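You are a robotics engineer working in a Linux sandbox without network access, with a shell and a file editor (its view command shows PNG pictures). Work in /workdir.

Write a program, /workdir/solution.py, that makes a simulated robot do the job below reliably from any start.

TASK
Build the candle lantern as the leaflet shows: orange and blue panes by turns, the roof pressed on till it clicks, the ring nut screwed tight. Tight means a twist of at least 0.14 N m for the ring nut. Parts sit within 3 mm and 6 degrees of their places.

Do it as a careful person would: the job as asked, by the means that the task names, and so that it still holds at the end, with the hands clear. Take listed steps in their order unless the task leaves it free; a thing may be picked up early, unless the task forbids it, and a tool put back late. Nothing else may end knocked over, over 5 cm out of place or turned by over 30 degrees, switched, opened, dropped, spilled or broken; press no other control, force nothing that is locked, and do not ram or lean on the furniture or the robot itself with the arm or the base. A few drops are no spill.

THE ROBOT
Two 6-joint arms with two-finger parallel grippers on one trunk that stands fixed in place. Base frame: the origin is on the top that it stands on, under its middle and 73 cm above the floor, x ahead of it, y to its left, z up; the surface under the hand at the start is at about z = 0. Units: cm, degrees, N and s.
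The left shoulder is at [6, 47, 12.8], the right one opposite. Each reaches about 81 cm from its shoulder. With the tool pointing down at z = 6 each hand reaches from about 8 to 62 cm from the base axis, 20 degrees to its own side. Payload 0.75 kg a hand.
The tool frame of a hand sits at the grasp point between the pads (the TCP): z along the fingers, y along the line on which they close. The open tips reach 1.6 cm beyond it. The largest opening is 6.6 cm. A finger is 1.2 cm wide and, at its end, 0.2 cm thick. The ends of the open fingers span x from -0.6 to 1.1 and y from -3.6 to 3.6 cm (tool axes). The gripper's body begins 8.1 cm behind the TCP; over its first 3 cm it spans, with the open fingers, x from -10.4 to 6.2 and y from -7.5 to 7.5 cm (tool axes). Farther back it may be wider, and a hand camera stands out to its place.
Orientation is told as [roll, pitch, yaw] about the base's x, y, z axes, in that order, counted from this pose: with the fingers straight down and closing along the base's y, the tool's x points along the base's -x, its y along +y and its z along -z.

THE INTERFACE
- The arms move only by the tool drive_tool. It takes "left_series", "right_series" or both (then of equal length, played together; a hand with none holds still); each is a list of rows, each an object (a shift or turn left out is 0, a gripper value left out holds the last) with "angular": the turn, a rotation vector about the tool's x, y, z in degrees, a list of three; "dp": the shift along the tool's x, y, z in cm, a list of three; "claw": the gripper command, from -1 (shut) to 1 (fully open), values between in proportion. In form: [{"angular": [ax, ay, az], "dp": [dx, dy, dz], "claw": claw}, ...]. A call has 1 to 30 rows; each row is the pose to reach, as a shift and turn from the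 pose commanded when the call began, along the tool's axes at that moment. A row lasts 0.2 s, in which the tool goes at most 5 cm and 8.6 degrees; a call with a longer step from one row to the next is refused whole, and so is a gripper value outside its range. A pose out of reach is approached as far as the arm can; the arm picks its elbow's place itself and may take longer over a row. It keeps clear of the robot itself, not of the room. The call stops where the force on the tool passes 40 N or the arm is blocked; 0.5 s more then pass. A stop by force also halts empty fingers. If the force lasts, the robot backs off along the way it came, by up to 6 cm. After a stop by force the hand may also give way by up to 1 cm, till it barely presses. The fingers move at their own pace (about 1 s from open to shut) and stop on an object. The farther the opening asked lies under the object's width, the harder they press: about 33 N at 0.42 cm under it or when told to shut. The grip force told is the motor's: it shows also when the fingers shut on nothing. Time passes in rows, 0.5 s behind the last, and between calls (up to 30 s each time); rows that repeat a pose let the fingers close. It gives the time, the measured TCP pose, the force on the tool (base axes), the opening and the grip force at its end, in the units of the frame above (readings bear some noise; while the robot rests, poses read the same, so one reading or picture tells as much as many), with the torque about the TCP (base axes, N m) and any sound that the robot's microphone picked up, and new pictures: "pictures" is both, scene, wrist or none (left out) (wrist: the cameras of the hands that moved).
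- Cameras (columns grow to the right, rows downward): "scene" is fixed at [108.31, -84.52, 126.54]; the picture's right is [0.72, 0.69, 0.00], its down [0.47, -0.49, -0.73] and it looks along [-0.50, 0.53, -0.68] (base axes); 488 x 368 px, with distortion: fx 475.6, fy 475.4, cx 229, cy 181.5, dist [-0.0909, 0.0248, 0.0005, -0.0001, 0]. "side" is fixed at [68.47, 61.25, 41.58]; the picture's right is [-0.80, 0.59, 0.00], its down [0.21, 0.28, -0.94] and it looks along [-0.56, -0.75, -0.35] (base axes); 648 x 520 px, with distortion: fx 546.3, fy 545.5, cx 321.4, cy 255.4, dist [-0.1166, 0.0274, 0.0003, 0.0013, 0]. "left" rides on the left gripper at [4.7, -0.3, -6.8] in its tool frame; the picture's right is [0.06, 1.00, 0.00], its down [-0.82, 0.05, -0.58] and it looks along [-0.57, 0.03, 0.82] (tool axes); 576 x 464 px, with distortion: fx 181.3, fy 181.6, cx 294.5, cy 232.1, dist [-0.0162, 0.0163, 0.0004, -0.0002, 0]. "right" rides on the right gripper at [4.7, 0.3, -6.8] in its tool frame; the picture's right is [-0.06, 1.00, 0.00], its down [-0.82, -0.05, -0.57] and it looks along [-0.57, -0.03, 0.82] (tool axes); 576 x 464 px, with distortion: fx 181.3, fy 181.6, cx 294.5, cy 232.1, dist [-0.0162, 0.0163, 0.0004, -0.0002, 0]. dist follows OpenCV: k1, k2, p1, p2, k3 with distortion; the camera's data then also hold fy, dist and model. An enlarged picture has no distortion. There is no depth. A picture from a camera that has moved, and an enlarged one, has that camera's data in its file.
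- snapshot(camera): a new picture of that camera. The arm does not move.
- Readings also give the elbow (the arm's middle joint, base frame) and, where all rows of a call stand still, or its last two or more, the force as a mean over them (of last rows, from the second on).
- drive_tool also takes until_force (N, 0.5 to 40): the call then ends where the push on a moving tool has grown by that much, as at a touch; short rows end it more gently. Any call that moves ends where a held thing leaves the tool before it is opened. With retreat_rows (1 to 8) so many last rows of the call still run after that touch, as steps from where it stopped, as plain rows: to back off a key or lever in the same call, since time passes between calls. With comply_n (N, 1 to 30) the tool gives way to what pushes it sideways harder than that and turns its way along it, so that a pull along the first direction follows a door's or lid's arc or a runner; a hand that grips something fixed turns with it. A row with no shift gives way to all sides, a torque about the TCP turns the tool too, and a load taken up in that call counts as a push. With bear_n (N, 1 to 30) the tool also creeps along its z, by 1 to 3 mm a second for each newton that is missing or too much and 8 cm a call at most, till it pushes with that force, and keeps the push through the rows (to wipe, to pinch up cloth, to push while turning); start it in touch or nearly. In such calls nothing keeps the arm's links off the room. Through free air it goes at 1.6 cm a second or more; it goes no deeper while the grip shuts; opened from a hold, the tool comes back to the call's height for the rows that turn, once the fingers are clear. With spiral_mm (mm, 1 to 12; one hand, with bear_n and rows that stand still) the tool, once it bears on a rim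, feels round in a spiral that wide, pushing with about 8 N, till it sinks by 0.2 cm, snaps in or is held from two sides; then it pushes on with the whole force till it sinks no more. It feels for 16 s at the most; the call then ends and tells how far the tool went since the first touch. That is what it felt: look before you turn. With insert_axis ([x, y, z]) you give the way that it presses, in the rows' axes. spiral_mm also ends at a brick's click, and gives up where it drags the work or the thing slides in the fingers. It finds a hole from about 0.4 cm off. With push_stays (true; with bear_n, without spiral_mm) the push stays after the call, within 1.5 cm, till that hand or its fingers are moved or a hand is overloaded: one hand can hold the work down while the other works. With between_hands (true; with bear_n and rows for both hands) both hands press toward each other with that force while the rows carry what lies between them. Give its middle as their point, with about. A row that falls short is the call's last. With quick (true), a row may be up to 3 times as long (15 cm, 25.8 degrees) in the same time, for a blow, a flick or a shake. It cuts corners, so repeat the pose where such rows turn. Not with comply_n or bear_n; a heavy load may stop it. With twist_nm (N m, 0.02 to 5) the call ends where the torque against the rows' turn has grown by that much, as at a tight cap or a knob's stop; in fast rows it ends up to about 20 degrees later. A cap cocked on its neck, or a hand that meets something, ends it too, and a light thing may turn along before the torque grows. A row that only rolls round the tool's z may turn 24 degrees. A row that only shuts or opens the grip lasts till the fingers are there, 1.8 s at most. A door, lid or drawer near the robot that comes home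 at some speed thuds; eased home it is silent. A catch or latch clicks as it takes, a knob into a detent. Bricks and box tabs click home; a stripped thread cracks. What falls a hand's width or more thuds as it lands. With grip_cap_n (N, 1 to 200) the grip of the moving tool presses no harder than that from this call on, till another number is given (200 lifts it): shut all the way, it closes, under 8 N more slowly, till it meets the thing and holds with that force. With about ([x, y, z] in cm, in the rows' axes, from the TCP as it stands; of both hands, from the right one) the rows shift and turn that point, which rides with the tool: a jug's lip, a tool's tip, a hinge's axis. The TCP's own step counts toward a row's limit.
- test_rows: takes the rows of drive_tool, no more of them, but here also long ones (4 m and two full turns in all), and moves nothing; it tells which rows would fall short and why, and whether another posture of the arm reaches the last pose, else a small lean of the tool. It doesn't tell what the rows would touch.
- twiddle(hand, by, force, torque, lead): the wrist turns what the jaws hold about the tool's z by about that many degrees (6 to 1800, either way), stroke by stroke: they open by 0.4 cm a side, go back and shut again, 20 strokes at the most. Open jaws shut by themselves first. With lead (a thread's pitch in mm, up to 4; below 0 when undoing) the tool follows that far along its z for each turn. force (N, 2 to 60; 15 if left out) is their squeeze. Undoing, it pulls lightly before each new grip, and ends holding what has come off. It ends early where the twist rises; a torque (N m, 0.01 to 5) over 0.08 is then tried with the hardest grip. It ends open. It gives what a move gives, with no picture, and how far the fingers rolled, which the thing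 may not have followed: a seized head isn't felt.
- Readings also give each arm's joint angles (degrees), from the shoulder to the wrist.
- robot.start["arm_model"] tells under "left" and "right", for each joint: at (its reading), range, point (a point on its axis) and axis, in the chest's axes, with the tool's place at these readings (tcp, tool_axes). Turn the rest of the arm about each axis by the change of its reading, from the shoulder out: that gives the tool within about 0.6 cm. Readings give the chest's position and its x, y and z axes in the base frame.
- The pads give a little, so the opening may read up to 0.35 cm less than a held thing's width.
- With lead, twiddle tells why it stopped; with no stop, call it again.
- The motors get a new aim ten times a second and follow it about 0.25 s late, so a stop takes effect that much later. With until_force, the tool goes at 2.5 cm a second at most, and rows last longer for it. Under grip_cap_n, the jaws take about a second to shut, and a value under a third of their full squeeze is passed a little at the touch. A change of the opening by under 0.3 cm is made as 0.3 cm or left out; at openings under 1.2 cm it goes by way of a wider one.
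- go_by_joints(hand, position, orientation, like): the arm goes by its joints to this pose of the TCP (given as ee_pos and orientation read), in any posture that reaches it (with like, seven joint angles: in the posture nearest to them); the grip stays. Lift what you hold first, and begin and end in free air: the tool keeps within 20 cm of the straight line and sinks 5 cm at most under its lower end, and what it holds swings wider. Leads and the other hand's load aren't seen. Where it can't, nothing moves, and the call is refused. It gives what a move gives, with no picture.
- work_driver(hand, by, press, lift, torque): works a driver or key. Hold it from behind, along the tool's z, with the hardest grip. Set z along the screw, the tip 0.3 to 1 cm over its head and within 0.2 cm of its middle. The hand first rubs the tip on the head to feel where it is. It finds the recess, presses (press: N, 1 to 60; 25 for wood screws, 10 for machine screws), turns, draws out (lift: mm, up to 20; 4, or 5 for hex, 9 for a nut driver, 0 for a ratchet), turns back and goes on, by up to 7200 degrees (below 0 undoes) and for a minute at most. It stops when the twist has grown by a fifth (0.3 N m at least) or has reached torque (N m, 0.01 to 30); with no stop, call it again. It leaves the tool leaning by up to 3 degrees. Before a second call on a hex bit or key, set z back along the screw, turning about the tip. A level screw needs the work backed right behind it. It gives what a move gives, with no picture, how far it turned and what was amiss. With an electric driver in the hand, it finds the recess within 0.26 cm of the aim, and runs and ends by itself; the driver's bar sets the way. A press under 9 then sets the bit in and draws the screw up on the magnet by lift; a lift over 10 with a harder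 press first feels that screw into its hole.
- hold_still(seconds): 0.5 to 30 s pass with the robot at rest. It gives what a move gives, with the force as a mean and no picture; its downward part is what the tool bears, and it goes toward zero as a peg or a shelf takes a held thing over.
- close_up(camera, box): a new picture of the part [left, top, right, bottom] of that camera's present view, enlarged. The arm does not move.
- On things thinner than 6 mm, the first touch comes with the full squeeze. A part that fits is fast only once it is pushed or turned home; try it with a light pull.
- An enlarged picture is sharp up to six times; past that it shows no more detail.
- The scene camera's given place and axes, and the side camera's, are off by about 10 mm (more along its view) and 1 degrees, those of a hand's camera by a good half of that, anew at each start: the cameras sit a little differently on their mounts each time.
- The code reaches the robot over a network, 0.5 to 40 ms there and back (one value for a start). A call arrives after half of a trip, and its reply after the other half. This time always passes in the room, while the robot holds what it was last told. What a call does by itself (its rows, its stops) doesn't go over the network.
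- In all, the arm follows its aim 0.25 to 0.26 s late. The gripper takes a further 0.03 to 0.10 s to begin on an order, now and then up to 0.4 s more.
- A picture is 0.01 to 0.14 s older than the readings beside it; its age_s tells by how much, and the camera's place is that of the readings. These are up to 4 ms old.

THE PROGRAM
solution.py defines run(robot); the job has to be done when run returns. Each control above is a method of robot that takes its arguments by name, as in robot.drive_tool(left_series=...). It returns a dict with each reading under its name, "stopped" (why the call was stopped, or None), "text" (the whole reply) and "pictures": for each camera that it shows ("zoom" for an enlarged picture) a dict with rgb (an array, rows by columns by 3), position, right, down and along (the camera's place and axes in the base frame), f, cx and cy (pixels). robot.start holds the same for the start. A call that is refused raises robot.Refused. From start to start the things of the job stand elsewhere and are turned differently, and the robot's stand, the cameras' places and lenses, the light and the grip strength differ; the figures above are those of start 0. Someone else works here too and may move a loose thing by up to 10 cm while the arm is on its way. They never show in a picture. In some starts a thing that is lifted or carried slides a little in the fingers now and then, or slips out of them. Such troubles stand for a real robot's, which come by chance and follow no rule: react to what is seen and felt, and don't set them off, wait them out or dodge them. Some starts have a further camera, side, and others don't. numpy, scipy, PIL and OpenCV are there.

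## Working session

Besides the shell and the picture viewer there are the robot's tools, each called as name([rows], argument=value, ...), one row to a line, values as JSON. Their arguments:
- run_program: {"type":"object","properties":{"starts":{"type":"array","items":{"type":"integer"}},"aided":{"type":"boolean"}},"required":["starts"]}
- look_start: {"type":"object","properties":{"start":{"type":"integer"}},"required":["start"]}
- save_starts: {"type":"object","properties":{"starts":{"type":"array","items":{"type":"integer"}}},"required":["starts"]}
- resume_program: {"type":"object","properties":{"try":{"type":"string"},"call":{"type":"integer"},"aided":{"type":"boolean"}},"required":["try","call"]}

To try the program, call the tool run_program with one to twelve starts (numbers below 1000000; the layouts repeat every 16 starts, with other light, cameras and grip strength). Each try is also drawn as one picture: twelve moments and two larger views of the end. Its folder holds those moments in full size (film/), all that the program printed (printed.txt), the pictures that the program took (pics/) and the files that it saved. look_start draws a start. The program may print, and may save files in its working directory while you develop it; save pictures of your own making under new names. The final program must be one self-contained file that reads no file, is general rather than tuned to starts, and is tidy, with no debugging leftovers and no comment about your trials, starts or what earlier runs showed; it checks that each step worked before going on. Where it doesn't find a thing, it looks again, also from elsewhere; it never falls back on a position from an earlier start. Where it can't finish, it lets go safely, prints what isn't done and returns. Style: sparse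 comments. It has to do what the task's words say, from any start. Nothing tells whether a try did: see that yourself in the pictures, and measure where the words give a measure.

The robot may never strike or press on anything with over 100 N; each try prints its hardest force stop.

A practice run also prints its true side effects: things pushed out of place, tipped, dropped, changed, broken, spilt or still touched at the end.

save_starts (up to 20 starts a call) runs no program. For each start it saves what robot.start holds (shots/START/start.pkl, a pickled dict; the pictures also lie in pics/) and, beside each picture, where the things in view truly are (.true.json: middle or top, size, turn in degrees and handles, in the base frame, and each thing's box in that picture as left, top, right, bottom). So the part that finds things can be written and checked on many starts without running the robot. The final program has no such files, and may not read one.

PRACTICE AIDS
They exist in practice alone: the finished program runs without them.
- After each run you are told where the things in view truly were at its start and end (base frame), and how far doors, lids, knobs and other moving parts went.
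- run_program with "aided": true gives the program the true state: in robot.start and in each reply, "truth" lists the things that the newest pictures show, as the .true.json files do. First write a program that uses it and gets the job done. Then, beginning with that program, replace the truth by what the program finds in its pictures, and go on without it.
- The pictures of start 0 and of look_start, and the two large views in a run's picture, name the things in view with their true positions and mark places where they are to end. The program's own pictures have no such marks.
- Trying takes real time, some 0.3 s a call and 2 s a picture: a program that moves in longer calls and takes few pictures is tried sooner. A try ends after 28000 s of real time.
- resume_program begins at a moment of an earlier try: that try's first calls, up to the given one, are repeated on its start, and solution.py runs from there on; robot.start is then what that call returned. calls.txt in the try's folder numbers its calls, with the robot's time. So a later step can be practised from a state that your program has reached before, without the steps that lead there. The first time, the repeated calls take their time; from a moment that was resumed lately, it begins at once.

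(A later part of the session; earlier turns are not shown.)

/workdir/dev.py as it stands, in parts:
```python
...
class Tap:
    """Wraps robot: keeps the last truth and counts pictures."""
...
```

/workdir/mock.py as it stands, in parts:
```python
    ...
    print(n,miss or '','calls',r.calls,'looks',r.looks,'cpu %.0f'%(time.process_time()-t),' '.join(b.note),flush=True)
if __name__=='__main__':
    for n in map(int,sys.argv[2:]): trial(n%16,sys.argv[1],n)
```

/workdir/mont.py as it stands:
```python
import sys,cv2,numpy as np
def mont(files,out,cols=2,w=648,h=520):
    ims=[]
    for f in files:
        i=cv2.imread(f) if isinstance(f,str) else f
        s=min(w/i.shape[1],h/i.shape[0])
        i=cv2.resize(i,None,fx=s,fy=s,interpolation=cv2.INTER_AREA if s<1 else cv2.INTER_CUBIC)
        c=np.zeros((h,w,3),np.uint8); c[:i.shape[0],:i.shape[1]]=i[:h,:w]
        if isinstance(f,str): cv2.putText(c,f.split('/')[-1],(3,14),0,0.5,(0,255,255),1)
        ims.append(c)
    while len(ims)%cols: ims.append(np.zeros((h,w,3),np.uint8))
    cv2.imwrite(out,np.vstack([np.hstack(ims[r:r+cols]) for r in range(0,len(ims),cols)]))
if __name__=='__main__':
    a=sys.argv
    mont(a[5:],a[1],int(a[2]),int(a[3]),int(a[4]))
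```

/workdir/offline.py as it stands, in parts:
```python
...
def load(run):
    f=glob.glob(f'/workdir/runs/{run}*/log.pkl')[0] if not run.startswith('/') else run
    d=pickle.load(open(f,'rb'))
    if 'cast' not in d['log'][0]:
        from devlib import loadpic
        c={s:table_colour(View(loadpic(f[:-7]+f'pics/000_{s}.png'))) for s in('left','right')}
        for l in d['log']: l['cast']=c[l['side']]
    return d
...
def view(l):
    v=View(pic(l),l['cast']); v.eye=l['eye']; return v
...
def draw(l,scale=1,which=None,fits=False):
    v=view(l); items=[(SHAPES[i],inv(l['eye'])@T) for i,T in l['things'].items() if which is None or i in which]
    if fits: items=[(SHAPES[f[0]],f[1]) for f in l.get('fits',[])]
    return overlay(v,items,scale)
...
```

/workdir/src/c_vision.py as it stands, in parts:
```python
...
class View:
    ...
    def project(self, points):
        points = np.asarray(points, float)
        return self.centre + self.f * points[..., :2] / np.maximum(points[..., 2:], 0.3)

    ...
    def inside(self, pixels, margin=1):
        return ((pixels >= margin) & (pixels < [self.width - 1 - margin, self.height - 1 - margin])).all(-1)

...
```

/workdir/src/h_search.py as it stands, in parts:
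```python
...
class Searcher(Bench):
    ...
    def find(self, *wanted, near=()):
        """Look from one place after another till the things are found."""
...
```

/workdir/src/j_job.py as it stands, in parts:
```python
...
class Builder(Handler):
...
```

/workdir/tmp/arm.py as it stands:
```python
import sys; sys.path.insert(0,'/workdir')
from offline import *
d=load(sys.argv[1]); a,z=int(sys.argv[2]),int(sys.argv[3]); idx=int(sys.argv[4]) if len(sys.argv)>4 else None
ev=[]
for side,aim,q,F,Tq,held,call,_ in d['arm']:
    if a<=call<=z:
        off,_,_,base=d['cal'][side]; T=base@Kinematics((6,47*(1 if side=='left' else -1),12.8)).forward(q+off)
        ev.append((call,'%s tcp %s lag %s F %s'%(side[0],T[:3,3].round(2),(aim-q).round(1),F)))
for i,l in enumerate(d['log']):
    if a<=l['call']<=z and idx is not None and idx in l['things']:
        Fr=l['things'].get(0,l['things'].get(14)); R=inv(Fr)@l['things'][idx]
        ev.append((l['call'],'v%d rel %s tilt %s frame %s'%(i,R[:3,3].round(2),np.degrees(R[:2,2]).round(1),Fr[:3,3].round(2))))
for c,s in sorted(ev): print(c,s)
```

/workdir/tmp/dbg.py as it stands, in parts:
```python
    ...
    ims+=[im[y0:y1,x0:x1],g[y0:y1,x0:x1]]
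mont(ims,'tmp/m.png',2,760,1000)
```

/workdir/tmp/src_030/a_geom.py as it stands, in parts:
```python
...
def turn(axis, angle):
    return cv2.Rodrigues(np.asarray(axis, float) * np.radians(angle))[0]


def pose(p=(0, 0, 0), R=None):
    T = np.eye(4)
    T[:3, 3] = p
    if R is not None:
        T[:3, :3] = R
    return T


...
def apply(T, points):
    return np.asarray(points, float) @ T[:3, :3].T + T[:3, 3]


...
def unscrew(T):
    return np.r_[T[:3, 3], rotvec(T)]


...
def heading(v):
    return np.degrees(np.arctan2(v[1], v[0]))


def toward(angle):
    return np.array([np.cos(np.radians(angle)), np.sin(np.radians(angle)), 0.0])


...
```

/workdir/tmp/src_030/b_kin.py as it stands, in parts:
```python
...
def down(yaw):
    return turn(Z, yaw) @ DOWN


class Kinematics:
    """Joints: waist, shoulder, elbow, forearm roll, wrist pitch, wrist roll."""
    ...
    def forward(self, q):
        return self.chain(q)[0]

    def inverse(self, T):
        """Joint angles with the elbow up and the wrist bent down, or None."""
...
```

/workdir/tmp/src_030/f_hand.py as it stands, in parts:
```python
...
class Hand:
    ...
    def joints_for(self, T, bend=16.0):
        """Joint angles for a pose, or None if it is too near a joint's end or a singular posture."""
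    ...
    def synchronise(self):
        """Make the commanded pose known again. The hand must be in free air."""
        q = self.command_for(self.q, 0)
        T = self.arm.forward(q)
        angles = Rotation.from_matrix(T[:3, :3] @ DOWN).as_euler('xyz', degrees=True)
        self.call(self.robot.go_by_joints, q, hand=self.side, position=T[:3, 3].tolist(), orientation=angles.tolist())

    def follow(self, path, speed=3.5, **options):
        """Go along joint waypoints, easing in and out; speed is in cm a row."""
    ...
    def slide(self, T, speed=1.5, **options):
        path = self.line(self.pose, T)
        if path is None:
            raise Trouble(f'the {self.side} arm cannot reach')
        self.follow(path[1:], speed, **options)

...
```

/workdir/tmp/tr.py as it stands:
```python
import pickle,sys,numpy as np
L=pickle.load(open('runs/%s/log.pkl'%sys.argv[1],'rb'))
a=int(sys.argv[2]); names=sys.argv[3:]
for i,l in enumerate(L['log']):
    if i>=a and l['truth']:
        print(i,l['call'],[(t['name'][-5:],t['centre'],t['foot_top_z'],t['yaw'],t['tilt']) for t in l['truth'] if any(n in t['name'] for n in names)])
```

```bash
cd /workdir && python3 - <<'E'
from offline import *
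for run,a,z in (('030_start100',383,388),('031_start110',690,694),('023_start28',83,87),('031_start111',450,454)):
    d=load(run); K=Kinematics((6,-47,12.8))
    for s,aim,q,F,T,h,c,_ in d['arm']:
        if a<=c<=z:
            A,Q=K.forward(aim),K.forward(q)
            print(run,c,'aim',aim.round(0),A[:3,3].round(1),A[:3,2].round(2),A[:3,0].round(2),'q',q.round(0),Q[:3,3].round(1),Q[:3,2].round(2))
    print()
import pickle
print(pickle.load(open('shots/0/start.pkl','rb'))['arm_model']['right'].keys() if 1 else '')
m=pickle.load(open('shots/0/start.pkl','rb'))['arm_model']['right']
print({k:(v if k!='joints' else [(j['range']) for j in v]) for k,v in m.items()})
E
```

```text
030_start100 383 aim [ 98.  -1. 120.  -0.  58. -86.] [  1.5 -14.5   8.4] [-0.    0.05 -1.  ] [1.   0.08 0.  ] q [ 98.  -1. 120.  -1.  58. -86.] [  1.6 -14.6   8.4] [ 0.    0.05 -1.  ]
030_start100 385 aim [ 95.  51.  69.   4. 122. -89.] [  1.5 -11.7   2.4] [ 0.02 -0.88 -0.47] [ 1.    0.05 -0.06] q [ 96.  21.  98.   2.  86. -89.] [  1.6 -13.2   5.6] [ 0.01 -0.43 -0.9 ]
030_start100 386 aim [ 96.  48.  78.   4. 116. -90.] [  1.5 -14.2   1.1] [ 0.02 -0.88 -0.47] [ 1.    0.05 -0.05] q [ 96.  22. 104.   2.  80. -89.] [  1.6 -14.6   3.2] [ 0.01 -0.43 -0.9 ]
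030_start100 387 aim [ 95.  45.  80.   4. 112. -91.] [  1.7 -13.9   1.7] [ 0.   -0.84 -0.54] [ 1.    0.05 -0.07] q [ 96.  20. 106.   3.  76. -90.] [  1.8 -14.8   2.9] [-0.   -0.38 -0.92]
030_start100 388 aim [ 95.  45.  80.   4. 112. -91.] [  1.8 -13.8   1.8] [-0.   -0.84 -0.54] [ 1.    0.05 -0.08] q [ 96.  19. 106.   3.  76. -90.] [  1.9 -14.8   3. ] [-0.01 -0.38 -0.93]

031_start110 690 aim [  79.    5.  112.   12.   57. -149.] [ 9.8 -9.5  8.9] [-0.16  0.14 -0.98] [ 0.74  0.67 -0.03] q [  79.    6.  112.   12.   58. -149.] [ 9.7 -9.5  8.9] [-0.16  0.13 -0.98]
031_start110 692 aim [  97.   29.   87.  -17.   87. -106.] [ 7.  -7.3  5.5] [ 0.33 -0.33 -0.88] [0.86 0.48 0.14] q [  93.   20.   97.  -11.   75. -115.] [ 7.9 -8.3  6.2] [ 0.2  -0.19 -0.96]
031_start110 693 aim [  96.   29.   91.  -18.   82. -105.] [ 8.  -8.1  3. ] [ 0.33 -0.33 -0.88] [0.86 0.48 0.14] q [  91.   19.  102.  -10.   69. -118.] [ 8.7 -8.9  4.4] [ 0.16 -0.15 -0.97]
031_start110 694 aim [  96.   27.   94.  -18.   79. -105.] [ 8.1 -8.   3.3] [ 0.34 -0.28 -0.9 ] [0.85 0.5  0.17] q [  91.   19.  103.  -11.   66. -118.] [ 8.8 -8.7  4. ] [ 0.17 -0.12 -0.98]

023_start28 83 aim [ 47. -40. 145.  -1.  74.  42.] [ 16.2 -36.7  11.9] [ 0.02 -0.   -1.  ] [-1.   -0.09 -0.02] q [ 46. -40. 145.  -1.  75.  41.] [ 16.2 -36.9  11.8] [ 0.01 -0.01 -1.  ]
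023_start28 85 aim [ 47. -35. 151.  -1.  65.  42.] [ 16.1 -36.7   7.9] [ 0.   -0.02 -1.  ] [-1.   -0.09 -0.  ] q [ 46. -38. 149.  -1.  69.  42.] [ 16.1 -36.8   9.4] [ 0.01 -0.01 -1.  ]
023_start28 86 aim [ 47. -31. 155.  -1.  57.  42.] [ 16.  -36.7   5.1] [ 0.   -0.02 -1.  ] [-1.   -0.09 -0.  ] q [ 47. -38. 149.  -1.  69.  42.] [ 16.  -36.8   9.4] [ 0.01 -0.01 -1.  ]
023_start28 87 aim [ 47. -32. 155.  -1.  58.  42.] [ 15.7 -37.1   5.2] [-0.   -0.02 -1.  ] [-1.   -0.09  0.01] q [ 47. -38. 149.  -1.  69.  42.] [ 16.  -36.8   9.4] [ 0.01 -0.01 -1.  ]

031_start111 450 aim [120. -33. 148.  -3.  63. 100.] [ -1.6 -32.2   8.7] [ 0.02  0.06 -1.  ] [-0.93 -0.36 -0.04] q [120. -32. 148.  -3.  63. 100.] [ -1.5 -32.3   8.5] [ 0.03  0.04 -1.  ]
031_start111 452 aim [120. -26. 153.  -2.  53. 100.] [ -1.6 -32.4   4.5] [ 0.02  0.03 -1.  ] [-0.93 -0.37 -0.03] q [120. -31. 150.  -3.  60. 100.] [ -1.6 -32.3   7.3] [ 0.03  0.04 -1.  ]
031_start111 453 aim [120. -20. 156.  -2.  44. 100.] [ -1.7 -32.5   1.8] [ 0.02  0.02 -1.  ] [-0.93 -0.37 -0.03] q [121. -32. 149.  -3.  61. 101.] [ -1.6 -32.4   7.7] [ 0.02  0.05 -1.  ]
031_start111 454 aim [120. -23. 157.  -3.  46. 101.] [ -1.2 -33.2   2.1] [ 0.03  0.02 -1.  ] [-0.93 -0.37 -0.04] q [121. -32. 149.  -3.  61. 101.] [ -1.6 -32.4   7.6] [ 0.03  0.05 -1.  ]

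dict_keys(['at', 'range', 'point', 'axis', 'slides', 'tcp', 'tool_axes'])
{'at': [49.72, 3.38, 0.0, 80.75, -0.06, 96.52, 49.63], 'range': [[-175.0, 175.0], [-104.0, 70.0], [0.0, 0.0], [2.0, 178.0], [-175.0, 175.0], [-105.0, 126.0], [-175.0, 175.0]], 'point': [[6.0, -47.0, -4.8], [6.0, -47.0, 0.0], [6.0, -47.0, 0.0], [10.99, -41.12, 29.6], [23.85, -25.94, 31.65], [30.28, -18.35, 32.67], [30.21, -18.45, 22.2]], 'axis': [[0.0, 0.0, 1.0], [-0.7629, 0.6465, 0.0], [0.0, 0.0, 0.0], [-0.7629, 0.6465, 0.0], [0.6431, 0.7589, 0.1023], [-0.7629, 0.6466, -0.0011], [-0.0065, -0.0093, -0.9999]], 'slides': [False, False, False, False, False, False, False], 'tcp': [30.16, -18.53, 12.7], 'tool_axes': [[-1.0, -0.0007, 0.0057], [-0.0007, 1.0, -0.0093], [-0.0057, -0.0093, -0.9999]]}
```

```bash
cd /workdir && cat > solution.py <<'E'
import sys; sys.path.insert(0,'/workdir')
from dev import *
import time,re
def run(robot):
    robot=Tap(robot); b=Builder(robot); h=b.right; h.synchronise()
    def rows(Ts):
        o=inv(h.arm.forward(h.aim)); return [dict(dp=unscrew(o@T)[:3].tolist(),angular=unscrew(o@T)[3:].tolist()) for T in Ts]
    zs=np.arange(20,1,-1.)
    def lowest(p,R):
        q=h.arm.inverse(pose((p[0],p[1],21),R))
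        if q is None or abs(q[5])>170: return ' . '
        Ts=[h.arm.forward(h.aim+(q-h.aim)*s) for s in (.25,.5,.75)]+[pose((p[0],p[1],z),R) for z in zs]
        t=robot.test_rows(right_series=rows(Ts))['text']
        if 'every' in t: return 'ok '
        k=[int(x) for x in re.search(r'row ([\d, ]+)',t).group(1).replace(',',' ').split()]; why.add(re.sub(r'[\d.]+','',t[t.find('('):]))
        k=[x for x in k if x>3]
        return '%2d '%zs[k[0]-4] if k else 'ok*'
    why=set()
    for az in (46,90,120):
        print('azimuth',az,'yaws rel',list(range(-150,180,30)))
        for r in (13,15,17,19,21,23):
            p=h.arm.shoulder+r*toward(az); print(r,''.join(lowest(p,down(az+y)) for y in range(-150,180,30)),'| lean',''.join(lowest(p,turn(toward(az+90),-l)@down(az+y)) for l in (-30,-15,15) for y in (0,90)))
    for az in (-90,-45,0):
        print('mast azimuth',az)
        for r in (7,9,11,13,15):
            p=r*toward(az); a=heading(p-h.arm.shoulder); print(r,''.join(lowest(p,down(a+y)) for y in range(-150,180,30)))
    print(why)
    h.follow([h.joints_for(pose((16,-36.5,16),down(30)))])
    h.slide(pose((16,-36.5,6),down(30))); print(h.pose[:3,3],robot.last['text'][:200],[k for k in robot.last if not k.startswith(('left','right'))])
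E
```

```text
(no output)
```

run_program(starts=[5], aided=true)

```text
start 5: the program ran to its end; ended at 29 s after 474 calls; force stops 0; side effects: none; picture: runs/033_start5/film.png
truly, at the start (base frame, cm): lantern frame middle [14.6, 4.9, 5.8], turned 91.0 degrees; candle holder middle [18.0, -10.3, 2.6], turned 155.0 degrees; short candle middle [28.9, 5.9, 2.9], turned 14.0 degrees; orange pane middle [24.7, -30.6, 5.6], turned -146.0 degrees; orange pane middle [22.5, -27.3, 5.6], turned -146.0 degrees; orange pane middle [20.3, -24.0, 5.6], turned -146.0 degrees; blue pane middle [27.5, 24.8, 5.6], turned -170.0 degrees; blue pane middle [26.8, 28.7, 5.6], turned -170.0 degrees; blue pane middle [26.1, 32.6, 5.6], turned -170.0 degrees; lantern roof middle [-1.0, 21.0, 4.2], turned 90.0 degrees; ring nut middle [10.4, -8.1, 1.4], turned 115.0 degrees; pane holder middle [26.8, 28.6, 1.3], turned 100.0 degrees; pane holder middle [22.4, -27.2, 1.3], turned 124.0 degrees
truly, at the end (base frame, cm): lantern frame middle [14.6, 4.9, 5.8], turned 91.0 degrees; candle holder middle [18.0, -10.3, 2.6], turned 155.0 degrees; short candle middle [28.9, 5.9, 2.9], turned 14.0 degrees; orange pane middle [24.7, -30.6, 5.6], turned -146.0 degrees; orange pane middle [22.5, -27.3, 5.6], turned -146.0 degrees; orange pane middle [20.3, -24.0, 5.6], turned -146.0 degrees; blue pane middle [27.5, 24.8, 5.6], turned -170.0 degrees; blue pane middle [26.8, 28.7, 5.6], turned -170.0 degrees; blue pane middle [26.1, 32.6, 5.6], turned -170.0 degrees; lantern roof middle [-1.0, 21.0, 4.2], turned 90.0 degrees; ring nut middle [10.4, -8.1, 1.4], turned 115.0 degrees; pane holder middle [22.4, -27.2, 1.3], turned 124.0 degrees; pane holder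 middle [26.8, 28.6, 1.3], turned 100.0 degrees
e tool turned by [, -, -] degrees about the base axes)', "(row : the arm would meet the robot's body; short by  cm and  degrees; no clear posture reaches the last pose from here; it does with the tool turned by [, -, ] degrees about the base axes)", '(row : joint  at its end ( is at the shoulder); short by  cm and  degrees; no clear posture reaches the last pose from here; it does with the tool turned by [-, -, -] degrees about the base axes)', '(row : joint  at its end ( is at the shoulder); short by  cm and  degrees; no clear posture reaches the last pose from here)', "(row : the arm would meet the robot's body; short by  cm and  degrees; no clear posture reaches the last pose from here; it does with the tool turned by [-, , ] degrees about the base axes)", '(row : joint  at its end ( is at the shoulder); short by  cm and  degrees; no clear posture reaches the last pose from here; it does with the tool turned by [-, , ] degrees about the base axes)', "(row : the arm would meet the robot's body; short by  cm and  degrees; no clear posture reaches the last pose from here; it does with the tool turned by [, , ] degrees about the base axes)", '(row : joint  at its end ( is at the shoulder); short by  cm and  degrees; no clear posture reaches the last pose from here; it does with the tool turned by [, , ] degrees about the base axes)', "(row : the arm would meet the robot's body; short by  cm and  degrees; no clear posture reaches the last pose from here; it does with the tool turned by [-, -, ] degrees about the base axes)", '(row : joint  at its end ( is at the shoulder); short by  cm and  degrees; no clear posture reaches the last pose from here; it does with the tool turned by [-, -, ] degrees about the base axes)', "(row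 : the arm would meet the robot's body; short by  cm and  degrees; another posture of the arm reaches the last pose)", '(row : joint  at its end ( is at the shoulder); short by  cm and  degrees; another posture of the arm reaches the last pose)', "(row : the arm would meet the robot's body; short by  cm and  degrees; no clear posture reaches the last pose from here; it does with the tool turned by [-, -, -] degrees about the base axes)"}
[ 16.01 -36.54   6.07] clock: 28.5
left_ee_pos: [35.22, 22.64, 22.58]
left_orientation: [0.4, 0.6, -0.1]
left_wrist_force: [-0.3, 1.1, -0.5]
left_torque: [0.0, -0.06, 0.01]
left_grip_width: 6.59
left_gripper_force: 0.0
left ['stopped', 'text', 'clock', 'chest position', 'chest axes', 'truth', 'pictures']
```

```bash
cd /workdir && head -39 runs/033_start5/printed.txt | cut -c1-150; python3 - <<'E'
from dev import *
import json
# nearest things to the shoulders and to the mast over all layouts
for n in range(16):
    out={}
    for f in glob.glob(f'/workdir/shots/{n}/pics/*.true.json'):
        t=json.load(open(f)); t=t.get('things',t) if isinstance(t,dict) else t
        for x in t: out[x['name'],tuple(x['centre'])]=1
    d=sorted((round(min(np.hypot(c[0]-6,abs(c[1])-47),99),1),n_[:12]) for n_,c in out if n_ not in('leaflet','pane holder'))
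    m=sorted((round(np.hypot(*c[:2]),1),n_[:12]) for n_,c in out if n_ not in('leaflet','pane holder'))
    print(n,[(float(a),b) for a,b in d[:2]],[(float(a),b) for a,b in m[:1]])
E
```

```text
azimuth 46 yaws rel [-150, -120, -90, -60, -30, 0, 30, 60, 90, 120, 150]
13  8  9  9  9  9  4  9  9  9  9 20  | lean ok  7 ok  8  6 10 
15  3  8  9  9  6 ok  3  9  9  9 20  | lean ok  7 ok  8  2  9 
17 ok  5  5  5 ok ok ok  5  5  5 20  | lean ok ok ok ok  2  7 
19 ok ok ok ok ok ok ok ok ok ok 20  | lean ok ok ok ok  2  3 
21 ok ok ok ok ok ok ok ok ok ok 20  | lean ok ok ok ok ok  2 
23 ok ok ok ok ok ok ok ok ok ok 20  | lean ok ok ok ok ok ok 
azimuth 90 yaws rel [-150, -120, -90, -60, -30, 0, 30, 60, 90, 120, 150]
13 10 10 10 10  7  4 10 10 10 20 20  | lean ok 20 ok  9  6 11 
15  5  8  9  7  3 ok  5  9  8 20 20  | lean ok 20 ok  7  3  9 
17 ok  5  4  4 ok ok ok  4  3 20 20  | lean ok 20 ok ok  3  7 
19 ok ok ok ok ok ok ok ok ok 20 20  | lean ok 20 ok ok  2  3 
21 ok ok ok ok ok ok ok ok ok 20 20  | lean ok 20 ok ok ok ok 
23 ok ok ok ok ok ok ok ok ok 20 20  | lean ok 20 ok ok ok ok 
azimuth 120 yaws rel [-150, -120, -90, -60, -30, 0, 30, 60, 90, 120, 150]
13  9 10 10 10 10  4 10 10 20 20 20  | lean ok 20 ok 20  6 20 
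15  5  8 10 10  5 ok  5  9 20 20 20  | lean ok 20 ok 20  3 20 
17 ok  5  5  5 ok ok ok  5 20 20 20  | lean ok 20 ok 20  3 20 
19 ok ok ok ok ok ok ok ok 20 20 20  | lean ok 20 ok 20  2 20 
21 ok ok ok ok ok ok ok ok 20 20 20  | lean ok 20 ok 20 ok 20 
23 ok ok ok ok ok ok ok ok 20 20 20  | lean ok 20 ok 20 ok 20 
mast azimuth -90
7 13 11 19 20  2 15 20 20 20 20 20 
9  2  6 10 10  2 17 20 20 20 20 20 
11 ok ok ok ok ok 15 20 ok 20 20 20 
13 ok ok ok ok ok  7 ok ok 20 20 20 
15 ok ok ok ok ok ok ok ok 20 20 20 
mast azimuth -45
7  2  5  7 10 11  6  8 20 20 20 20 
9 ok ok  3  6  6  3  6 13  3 20 20 
11 ok ok ok ok ok ok ok  7 ok 20 20 
13 ok ok ok ok ok ok ok ok ok 20 20 
15 ok ok ok ok ok ok ok ok ok 20 20 
mast azimuth 0
7  9  6  4  6  9  9  8  4 16 20 20 
9  5 ok ok ok  5  5  5 ok 11 20 20 
11 ok ok ok ok ok ok ok ok  5 20 20 
13 ok ok ok ok ok ok ok ok ok 20 20 
15 ok ok ok ok ok ok ok ok ok 20 20 
0 [(20.1, 'orange pane'), (23.6, 'orange pane')] [(16.7, 'lantern roof')]
1 [(19.2, 'orange pane'), (20.6, 'orange pane')] [(15.5, 'lantern fram')]
2 [(16.1, 'orange pane'), (19.6, 'orange pane')] [(20.4, 'ring nut')]
3 [(14.4, 'orange pane'), (17.6, 'orange pane')] [(15.6, 'candle holde')]
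4 [(23.0, 'candle holde'), (23.2, 'orange pane')] [(15.9, 'ring nut')]
5 [(24.7, 'blue pane'), (24.9, 'orange pane')] [(13.2, 'ring nut')]
6 [(17.4, 'orange pane'), (21.4, 'orange pane')] [(14.6, 'ring nut')]
7 [(22.7, 'lantern roof'), (24.4, 'blue pane')] [(12.5, 'ring nut')]
8 [(22.1, 'orange pane'), (22.6, 'lantern roof')] [(10.4, 'ring nut')]
9 [(24.6, 'blue pane'), (25.1, 'orange pane')] [(15.1, 'lantern roof')]
10 [(21.2, 'candle holde'), (24.4, 'blue pane')] [(16.2, 'lantern fram')]
11 [(17.7, 'orange pane'), (18.5, 'blue pane')] [(18.5, 'lantern roof')]
12 [(14.5, 'candle holde'), (20.6, 'lantern roof')] [(10.1, 'ring nut')]
13 [(21.7, 'blue pane'), (21.7, 'candle holde')] [(10.7, 'short candle')]
14 [(19.9, 'orange pane'), (20.3, 'orange pane')] [(16.5, 'lantern roof')]
15 [(14.1, 'orange pane'), (17.6, 'orange pane')] [(10.0, 'ring nut')]
```

```bash
cd /workdir && python3 - <<'E'
from offline import *
import glob
for f in sorted(glob.glob('runs/0[23][0-9]_*/log.pkl')):
    if f[5:8] not in('021','022','023','030','031'): continue
    d=pickle.load(open(f,'rb')); A=d['arm']
    bad=[(c,s[0],float(np.abs(a-q)[2:5].max().round(1)),int(norm(F))) for s,a,q,F,T,h,c,_ in A if np.abs(a-q)[2:5].max()>1.6 and norm(F)<7]
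    big=max(A,key=lambda e:e[2][2]); K=Kinematics((6,47*(1 if big[0]=='left' else -1),12.8)); p=K.forward(big[2])[:3,3]
    print(f[5:-8],'max elbow %.0f c%d'%(big[2][2],big[6]),'r %.1f z %.1f'%(norm((p-K.shoulder)[:2]),p[2]),len(bad),bad[:3])
E
```

```text
021_start4 max elbow 141 c69 r 23.8 z 5.2 1 [(242, 'l', 1.8, 6)]
021_start8 max elbow 140 c367 r 21.3 z 6.6 0 []
023_start16 max elbow 140 c152 r 20.2 z 10.3 0 []
023_start19 max elbow 148 c152 r 14.2 z 10.5 0 []
023_start21 max elbow 135 c123 r 14.5 z 17.9 1 [(415, 'l', 1.8, 3)]
023_start22 max elbow 144 c151 r 17.5 z 10.2 1 [(9, 'r', 2.3, 4)]
023_start23 max elbow 138 c343 r 24.0 z 6.5 2 [(129, 'l', 1.7, 2), (214, 'r', 1.8, 6)]
023_start25 max elbow 136 c100 r 29.4 z 11.6 0 []
023_start26 max elbow 143 c78 r 21.7 z 5.3 0 []
023_start27 max elbow 147 c72 r 19.3 z 5.2 1 [(133, 'r', 1.8, 6)]
023_start28 max elbow 154 c111 r 14.4 z 5.2 10 [(85, 'r', 3.9, 2), (86, 'r', 11.4, 1), (87, 'r', 10.3, 2)]
023_start29 max elbow 143 c70 r 21.3 z 5.3 1 [(359, 'l', 1.8, 5)]
023_start30 max elbow 143 c72 r 21.0 z 5.3 1 [(300, 'r', 1.8, 4)]
023_start31 max elbow 149 c196 r 14.3 z 10.2 0 []
030_start100 max elbow 164 c403 r 29.0 z 5.3 10 [(385, 'r', 36.1, 4), (386, 'r', 35.7, 4), (387, 'r', 35.8, 4)]
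030_start101 max elbow 133 c339 r 24.5 z 10.4 0 []
030_start102 max elbow 144 c142 r 17.5 z 10.2 0 []
030_start104 max elbow 140 c360 r 21.3 z 6.6 1 [(293, 'r', 1.7, 3)]
030_start106 max elbow 145 c103 r 14.9 z 15.6 0 []
030_start107 max elbow 146 c74 r 19.3 z 5.2 0 []
030_start109 max elbow 143 c74 r 21.1 z 5.1 0 []
030_start23 max elbow 138 c348 r 24.2 z 6.4 0 []
031_start110 max elbow 147 c149 r 17.2 z 9.8 10 [(692, 'r', 12.0, 5), (693, 'r', 13.7, 5), (694, 'r', 12.9, 4)]
031_start111 max elbow 150 c535 r 16.6 z 7.3 187 [(452, 'r', 7.3, 2), (453, 'r', 16.5, 1), (454, 'r', 14.6, 3)]
031_start112 max elbow 146 c1032 r 22.1 z 1.9 2 [(30, 'l', 1.8, 6), (67, 'r', 2.8, 6)]
031_start113 max elbow 141 c222 r 19.3 z 10.3 0 []
031_start114 max elbow 135 c71 r 13.9 z 17.8 1 [(144, 'l', 1.6, 2)]
031_start115 max elbow 148 c244 r 14.2 z 10.5 0 []
```

```bash
cd /workdir && for s in 110 112 113 114 115; do echo "== $s"; grep -E "DROP|FAILED|built|Giving" runs/031_start$s/printed.txt | cut -c1-170; done; python3 - <<'E'
from offline import *
ims=[]
for s in (110,112,113,114,115):
    d=load(f'031_start{s}'); k=0
    for i,l in enumerate(d['log']):
        f=[f for f in l.get('fits',[]) if f[0]==4 and f[2]>.8 and abs((l['eye']@f[1])[2,2])<.5]
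        if f and k<2:
            k+=1; v=view(l); im=v.rgb[...,::-1].copy(); p=v.project(apply(f[-1][1],[0,0,6.0])); cv2.circle(im,tuple(int(x) for x in p),14,(0,0,255),1)
            cv2.putText(im,f'{s} v{i}',(3,24),0,.9,(0,255,255),2); ims.append(im)
mont(ims,'tmp/m.png',4,432,348)
E
```

```text
== 110
DROP candle holder from [  6.9 -20.8  15.2] -> [([0.7, -21.1, 1.6], [-0.6, 3.8], 93)] c71 v25
DROP candle from [32.  -0.5 13.6] -> [([29.7, 2.7, 1.1], [-0.4, 2.6], 90)] c162 v42
DROP orange pane from [ 25.  -32.1  24.2] -> [([33.2, -27.2, 0.2], [0.0, 0.3], 90)] c311 v73
DROP blue pane from [31.  17.4 18.5] -> [] c430 v94
DROP roof from [ 4.5 16.1  7.9] -> [([4.5, 16.3, 4.3], [0.1, 8.5], 0)] c534 v119
DROP ring nut from [ 9.3 -8.3 12.9] -> [([7.2, -9.4, 0.9], [-1.2, 3.1], 109)] c602 v134
The lantern is built.
== 112
DROP candle holder from [16.5  8.  10.5] -> [([19.9, 3.4, 1.6], [-0.2, 3.3], 93)] c78 v26
DROP candle from [24.7  6.8 24.8] -> [([28.2, 3.8, 1.1], [-0.3, 2.5], 90)] c168 v43
DROP orange pane from [ 25.8 -20.9  26.4] -> [([30.2, -21.7, 0.2], [0.0, 0.3], 90)] c295 v68
DROP blue pane from [24.8 17.2 14.5] -> [([27.6, 11.7, 1.6], [0.0, 3.1], 105)] c480 v101
FAILED the blue pane is not where it was c847 v238
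DROP roof from [ 4.2 16.3 10.3] -> [([5.2, 16.0, 4.2], [0.0, 8.4], 0)] c940 v253
DROP ring nut from [  5.1 -16.8  14. ] -> [([-0.7, -26.5, 1.4], [-0.7, 3.4], 90)] c1014 v265
The lantern is built.
== 113
DROP candle holder from [ 27.2 -18.5  11.4] -> [([22.3, -22.4, 1.6], [-0.1, 3.3], 93)] c105 v35
FAILED no free place for the frame c141 v44
DROP candle from [25.1 -0.5  9. ] -> [([25.5, -0.7, 2.9], [0.0, 5.8], 0)] c157 v45
DROP orange pane from [ 17.9 -25.1  25.3] -> [([15.9, -36.0, 1.9], [0.0, 3.8], 104)] c287 v72
FAILED no room to grasp the orange pane c444 v99
DROP blue pane from [21.2 24.4 19.7] -> [([15.9, 18.2, 3.3], [0.0, 6.6], 94)] c536 v114
FAILED the blue pane is not to be found c614 v147
DROP roof from [ 9.9 11.  21.8] -> [([-0.1, 11.8, 3.3], [-7.5, 14.0], 131)] c630 v148
FAILED the roof is not to be found c705 v180
Giving up: the roof is not to be found. Not done: the roof, the ring nut.
== 114
DROP candle holder from [ 26.2 -20.   14.8] -> [([26.4, -19.0, 2.6], [0.0, 5.2], 0)] c86 v29
DROP candle from [26.8 13.9 20.8] -> [([25.3, 9.9, 1.1], [-0.1, 2.3], 90)] c148 v41
FAILED no free place for the candle c201 v56
Giving up: no free place for the candle. Not done: the candle, orange pane 1, orange pane 2, orange pane 3, blue pane 1, blue pane 2, blue pane 3, the roof, the ring nut.
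== 115
DROP candle holder from [  9.4 -12.8   7.6] -> [([9.5, -13.2, 2.6], [0.0, 5.2], 0)] c84 v29
DROP candle from [28.5  5.  20.2] -> [([32.6, 4.3, 1.1], [-0.4, 2.6], 90)] c169 v44
DROP orange pane from [ 20.  -37.9  26.1] -> [([23.5, -43.0, 1.5], [0.0, 3.1], 90)] c251 v59
FAILED the orange pane is not to be found c344 v97
DROP blue pane from [24.7 16.9 29.2] -> [([25.7, 16.0, 2.6], [0.0, 5.1], 109)] c445 v115
FAILED no room to grasp the blue pane c606 v139
DROP roof from [ 9.2  8.8 22.3] -> [([13.0, 22.0, 3.3], [-4.8, 11.4], 131)] c713 v155
FAILED the roof is not to be found c788 v187
Giving up: the roof is not to be found. Not done: the roof, the ring nut.
```

View /workdir/tmp/m.png

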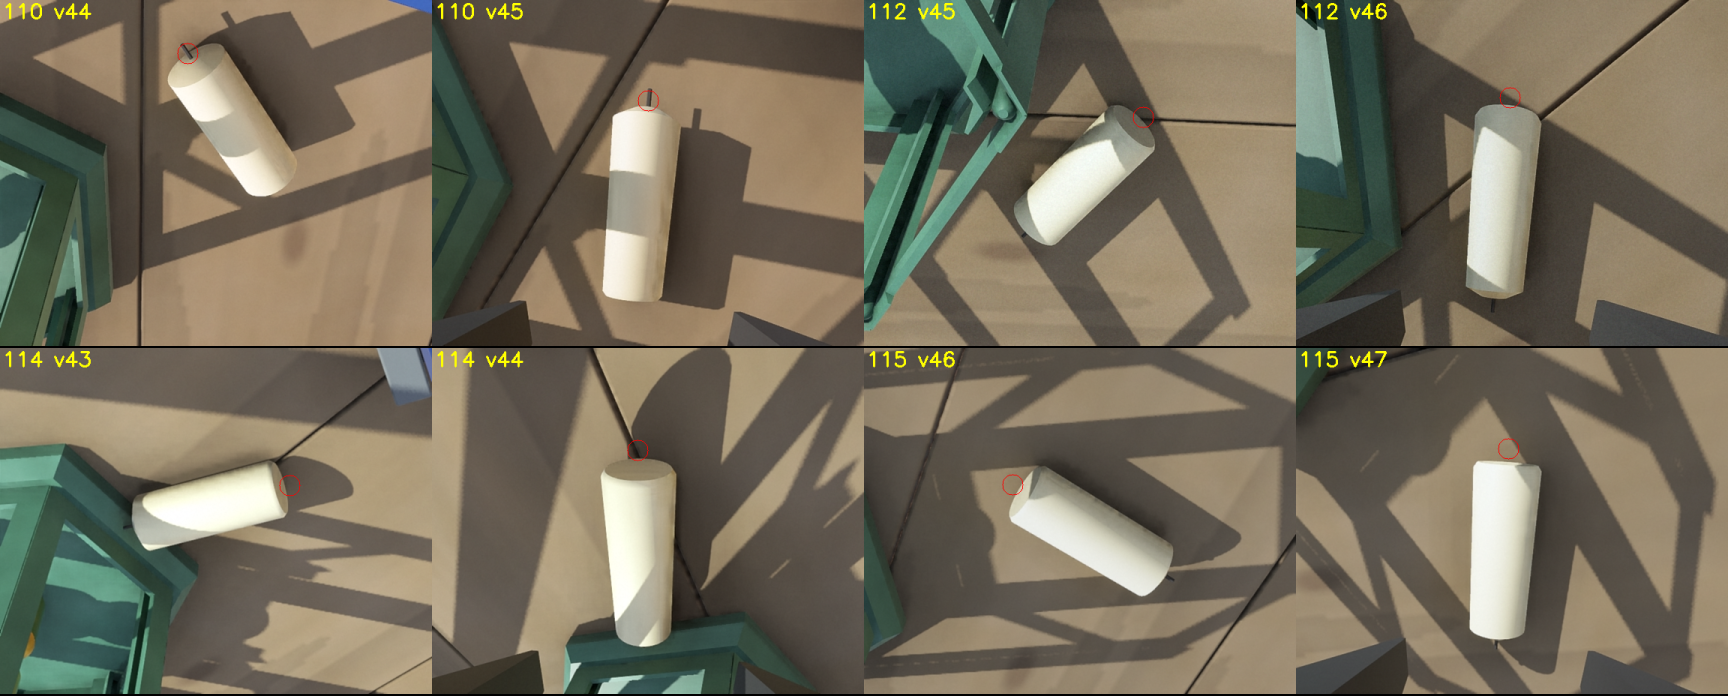

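```bash
cd /workdir && for d in runs/02[123]_* runs/030_*; do grep -H -A1 "Trying again" $d/printed.txt | grep -v '^--' | sed 's/printed.txt[:-]//; s/runs\///' | cut -c1-150; done; ls -d runs/02[123]_* runs/030_* | wc -l
```

```text
021_start8/Trying again: the orange pane does not go in.
021_start8/   at c179 v53 [('r', [20.0, -11.0, 21.6], 0.19, 'orange pane')]
021_start8/Trying again: the right arm stopped in row 6 (right hand): the held thing left the tool; the commanded pose is now the measured one.
021_start8/   at c397 v98 [('l', [26.0, 7.7, 22.0], 4.48, None), ('r', [11.7, -0.0, 7.5], 0.0, 'ring nut')]
021_start8/Trying again: the ring nut does not go in.
021_start8/   at c451 v109 [('l', [26.0, 7.6, 23.0], 0.1, 'ring nut')]
021_start8/Trying again: the ring nut does not go in.
021_start8/   at c471 v114 [('l', [25.9, 7.7, 22.6], 0.1, 'ring nut')]
023_start28/Trying again: the candle holder is not where it was.
023_start28/   at c92 v34 [('r', [16.4, -36.1, 13.6], 0.0, None)]
023_start28/Trying again: the ring nut is not where it was.
023_start28/   at c401 v98 [('l', [20.8, 4.9, 21.8], 4.44, None), ('r', [24.2, -17.8, 8.3], 3.37, None)]
023_start29/Trying again: the candle holder is not where it was.
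023_start29/   at c85 v29 [('r', [30.1, -15.2, 11.6], 3.55, None)]
030_start100/Trying again: the ring nut is not where it was.
030_start100/   at c392 v90 [('l', [19.0, 4.8, 21.7], 4.49, None), ('r', [2.5, -17.1, 4.5], 0.0, None)]
030_start109/Trying again: the left arm stopped in row 5 (left hand): the held thing left the tool; the commanded pose is now the measured one.
030_start109/   at c336 v85 [('l', [1.7, 22.1, 22.2], 0.0, 'roof')]
030_start109/Trying again: the roof has not clicked home.
030_start109/   at c387 v94 [('l', [18.4, 2.8, 22.0], 4.4, None)]
030_start109/Trying again: the roof has not clicked home.
030_start109/   at c418 v97 [('l', [18.2, 2.5, 22.4], 4.43, None)]
030_start109/Trying again: the roof has not clicked home.
030_start109/   at c467 v104 [('l', [18.7, 2.9, 22.1], 4.43, None)]
030_start109/Trying again: the roof has not clicked home.
030_start109/   at c498 v107 [('l', [18.7, 2.9, 22.0], 4.48, None)]
24
```

```bash
cd /workdir && grep -A1 "left the tool" runs/031_*/printed.txt | cut -c1-220; python3 tmp/arm.py 031_start115 120 128 | cut -c1-120;  python3 tmp/arm.py 030_start109 331 336 | cut -c1-120; python3 tmp/arm.py 021_start8 393 397 | cut -c1-120; sed -n '333,336p' runs/030_start109/calls.txt; python3 tmp/tr.py 030_start109 84 roof | head -3;  python3 tmp/tr.py 021_start8 97 nut | head -3; python3 tmp/tr.py 031_start115 34 'candle holder' | head -5
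```

```text
runs/031_start115/printed.txt:Trying again: the right arm stopped in row 3 (right hand): the held thing left the tool; the commanded pose is now the measured one.
runs/031_start115/printed.txt-   at c128 v39 [('r', [24.6, -5.8, 6.2], 0.0, 'candle holder')]
120 r tcp [24.17 -6.6   7.58] lag [ 0.1 -1.4 -0.2 -0.1 -0.2  0.1] F [ 0.  -1.  -2.5]
123 r tcp [24.16 -6.57  7.21] lag [-0.  -0.5 -0.1  0.1 -0.2  0. ] F [ 0.7 -0.3  0.1]
124 r tcp [24.19 -6.5   7.03] lag [-0.1 -0.4  0.1  0.1 -0.3  0. ] F [ 0.8 -0.5  0.4]
125 r tcp [24.21 -6.51  6.67] lag [-0.  -0.4  0.1  0.1 -0.3  0. ] F [1.6 0.3 5.7]
126 r tcp [24.25 -6.46  6.63] lag [-0.  -0.1  0.1  0.1 -0.3  0.1] F [ 0.6 -0.4 10.4]
127 r tcp [24.3  -6.38  6.57] lag [ 0.   0.2  0.4  0.1 -0.5  0.1] F [ 0.9 -0.4 11. ]
128 r tcp [24.51 -6.04  6.25] lag [0. 0. 0. 0. 0. 0.] F [0.7 0.9 1.1]
331 l tcp [ 1.22 22.02  9.43] lag [-0.3  0.2  0.1  0.2 -0.3 -0.2] F [0.3 0.7 0.9]
332 l tcp [ 1.22 22.03  6.52] lag [-0.3 -0.   0.1  0.  -0.2 -0.2] F [-0.3 -0.6  3.3]
333 l tcp [ 1.21 22.02  6.52] lag [ 0.2 -0.9 -0.2 -0.2 -0.1  0.3] F [ 0.   1.3 -0.7]
334 l tcp [ 1.23 22.01  6.53] lag [ 0.1 -0.9 -0.2 -0.2 -0.1  0.3] F [-0.2  0.5  0.4]
335 l tcp [ 1.32 22.01 11.48] lag [-0.1 -1.8 -0.7 -0.1  0.1 -0. ] F [-0.4 -1.3 -5.5]
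336 l tcp [ 1.72 22.07 22.16] lag [0. 0. 0. 0. 0. 0.] F [ 0.1  2.3 -2.3]
393 r tcp [12.16 -1.5   4.88] lag [ 0.  -0.2 -0.8  0.4 -0.2 -0.3] F [-0.8 -3.9  0.6]
394 r tcp [11.74 -0.04  2.61] lag [ 0.  -0.2 -0.5  0.7 -0.6 -0.6] F [-0.5 -4.   0.8]
395 r tcp [11.74  0.03  2.64] lag [-0.  -1.3 -0.2  0.1  0.   0. ] F [0.4 1.  0.5]
396 r tcp [11.75  0.02  2.64] lag [-0.  -1.3 -0.2  0.1  0.1  0.2] F [-0.3  0.   0.3]
397 r tcp [11.75 -0.06  7.47] lag [0. 0. 0. 0. 0. 0.] F [ 0.3 -1.1 -2.3]
333 510.9 s drive_tool
334 511.9 s drive_tool
335 513.8 s drive_tool
336 515.5 s drive_tool
84 330 [(' roof', [1.3, 21.9, 4.2], [0.0, 8.4], 89.0, 0)]
85 344 [(' roof', [-0.1, 22.7, 4.2], [0.0, 8.4], 90.0, 0)]
86 346 [(' roof', [-0.1, 22.7, 4.2], [0.0, 8.4], 90.0, 0)]
97 392 [('g nut', [10.2, 2.2, 1.4], [0.0, 2.7], -143.0, 90)]
98 407 [('g nut', [10.9, 1.7, 0.9], [-1.3, 3.1], -160.0, 109)]
99 409 [('g nut', [10.9, 1.7, 0.9], [-1.3, 3.1], -160.0, 109)]
34 112 [('older', [22.6, -8.5, 14.9], [12.3, 17.5], -1.0, 1)]
35 115 [('older', [23.4, -7.4, 6.4], [3.8, 9.0], -1.0, 0)]
36 116 [('older', [23.4, -7.4, 6.4], [3.8, 9.0], -1.0, 0)]
37 121 [('older', [23.5, -7.3, 4.9], [2.3, 7.5], -2.0, 0)]
38 122 [('older', [23.5, -7.3, 4.9], [2.3, 7.5], -2.0, 0)]
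```

```bash
cd /workdir && cat > tmp/panes.py <<'E'
import sys; sys.path.insert(0,'/workdir')
from offline import *
CASES=[(111,'blue',(14.6,33,3.3),120,153),(112,'blue',(27.6,11.7,1.6),101,238),(113,'orange',(15.9,-36,1.9),72,99),(113,'blue',(15.9,18.2,3.3),114,147),(115,'orange',(23.5,-43,1.5),59,97),(115,'blue',(25.7,16,2.6),115,139)]
def views(case,d,n=2):
    s,c,p,a,z=case; out=[]
    for i in range(a,z):
        l=d['log'][i]; v=view(l); e=apply(inv(l['eye']),p); px=v.project(e)
        if v.inside(px,90) and e[2]>5: out.append((-min(v.f/e[2],28),i))
    return [i for _,i in sorted(out)[:n]]
if __name__=='__main__':
    ims=[]
    for case in CASES:
        d=load(f'031_start{case[0]}')
        for i in views(case,d):
            im=draw(d['log'][i],1,fits=True); cv2.putText(im,f'{case[0]} v{i}',(3,24),0,.9,(0,255,255),2); ims.append(im)
    mont(ims,'tmp/m.png',4,432,348)
E
python3 tmp/panes.py
```

```text
(no output)
```

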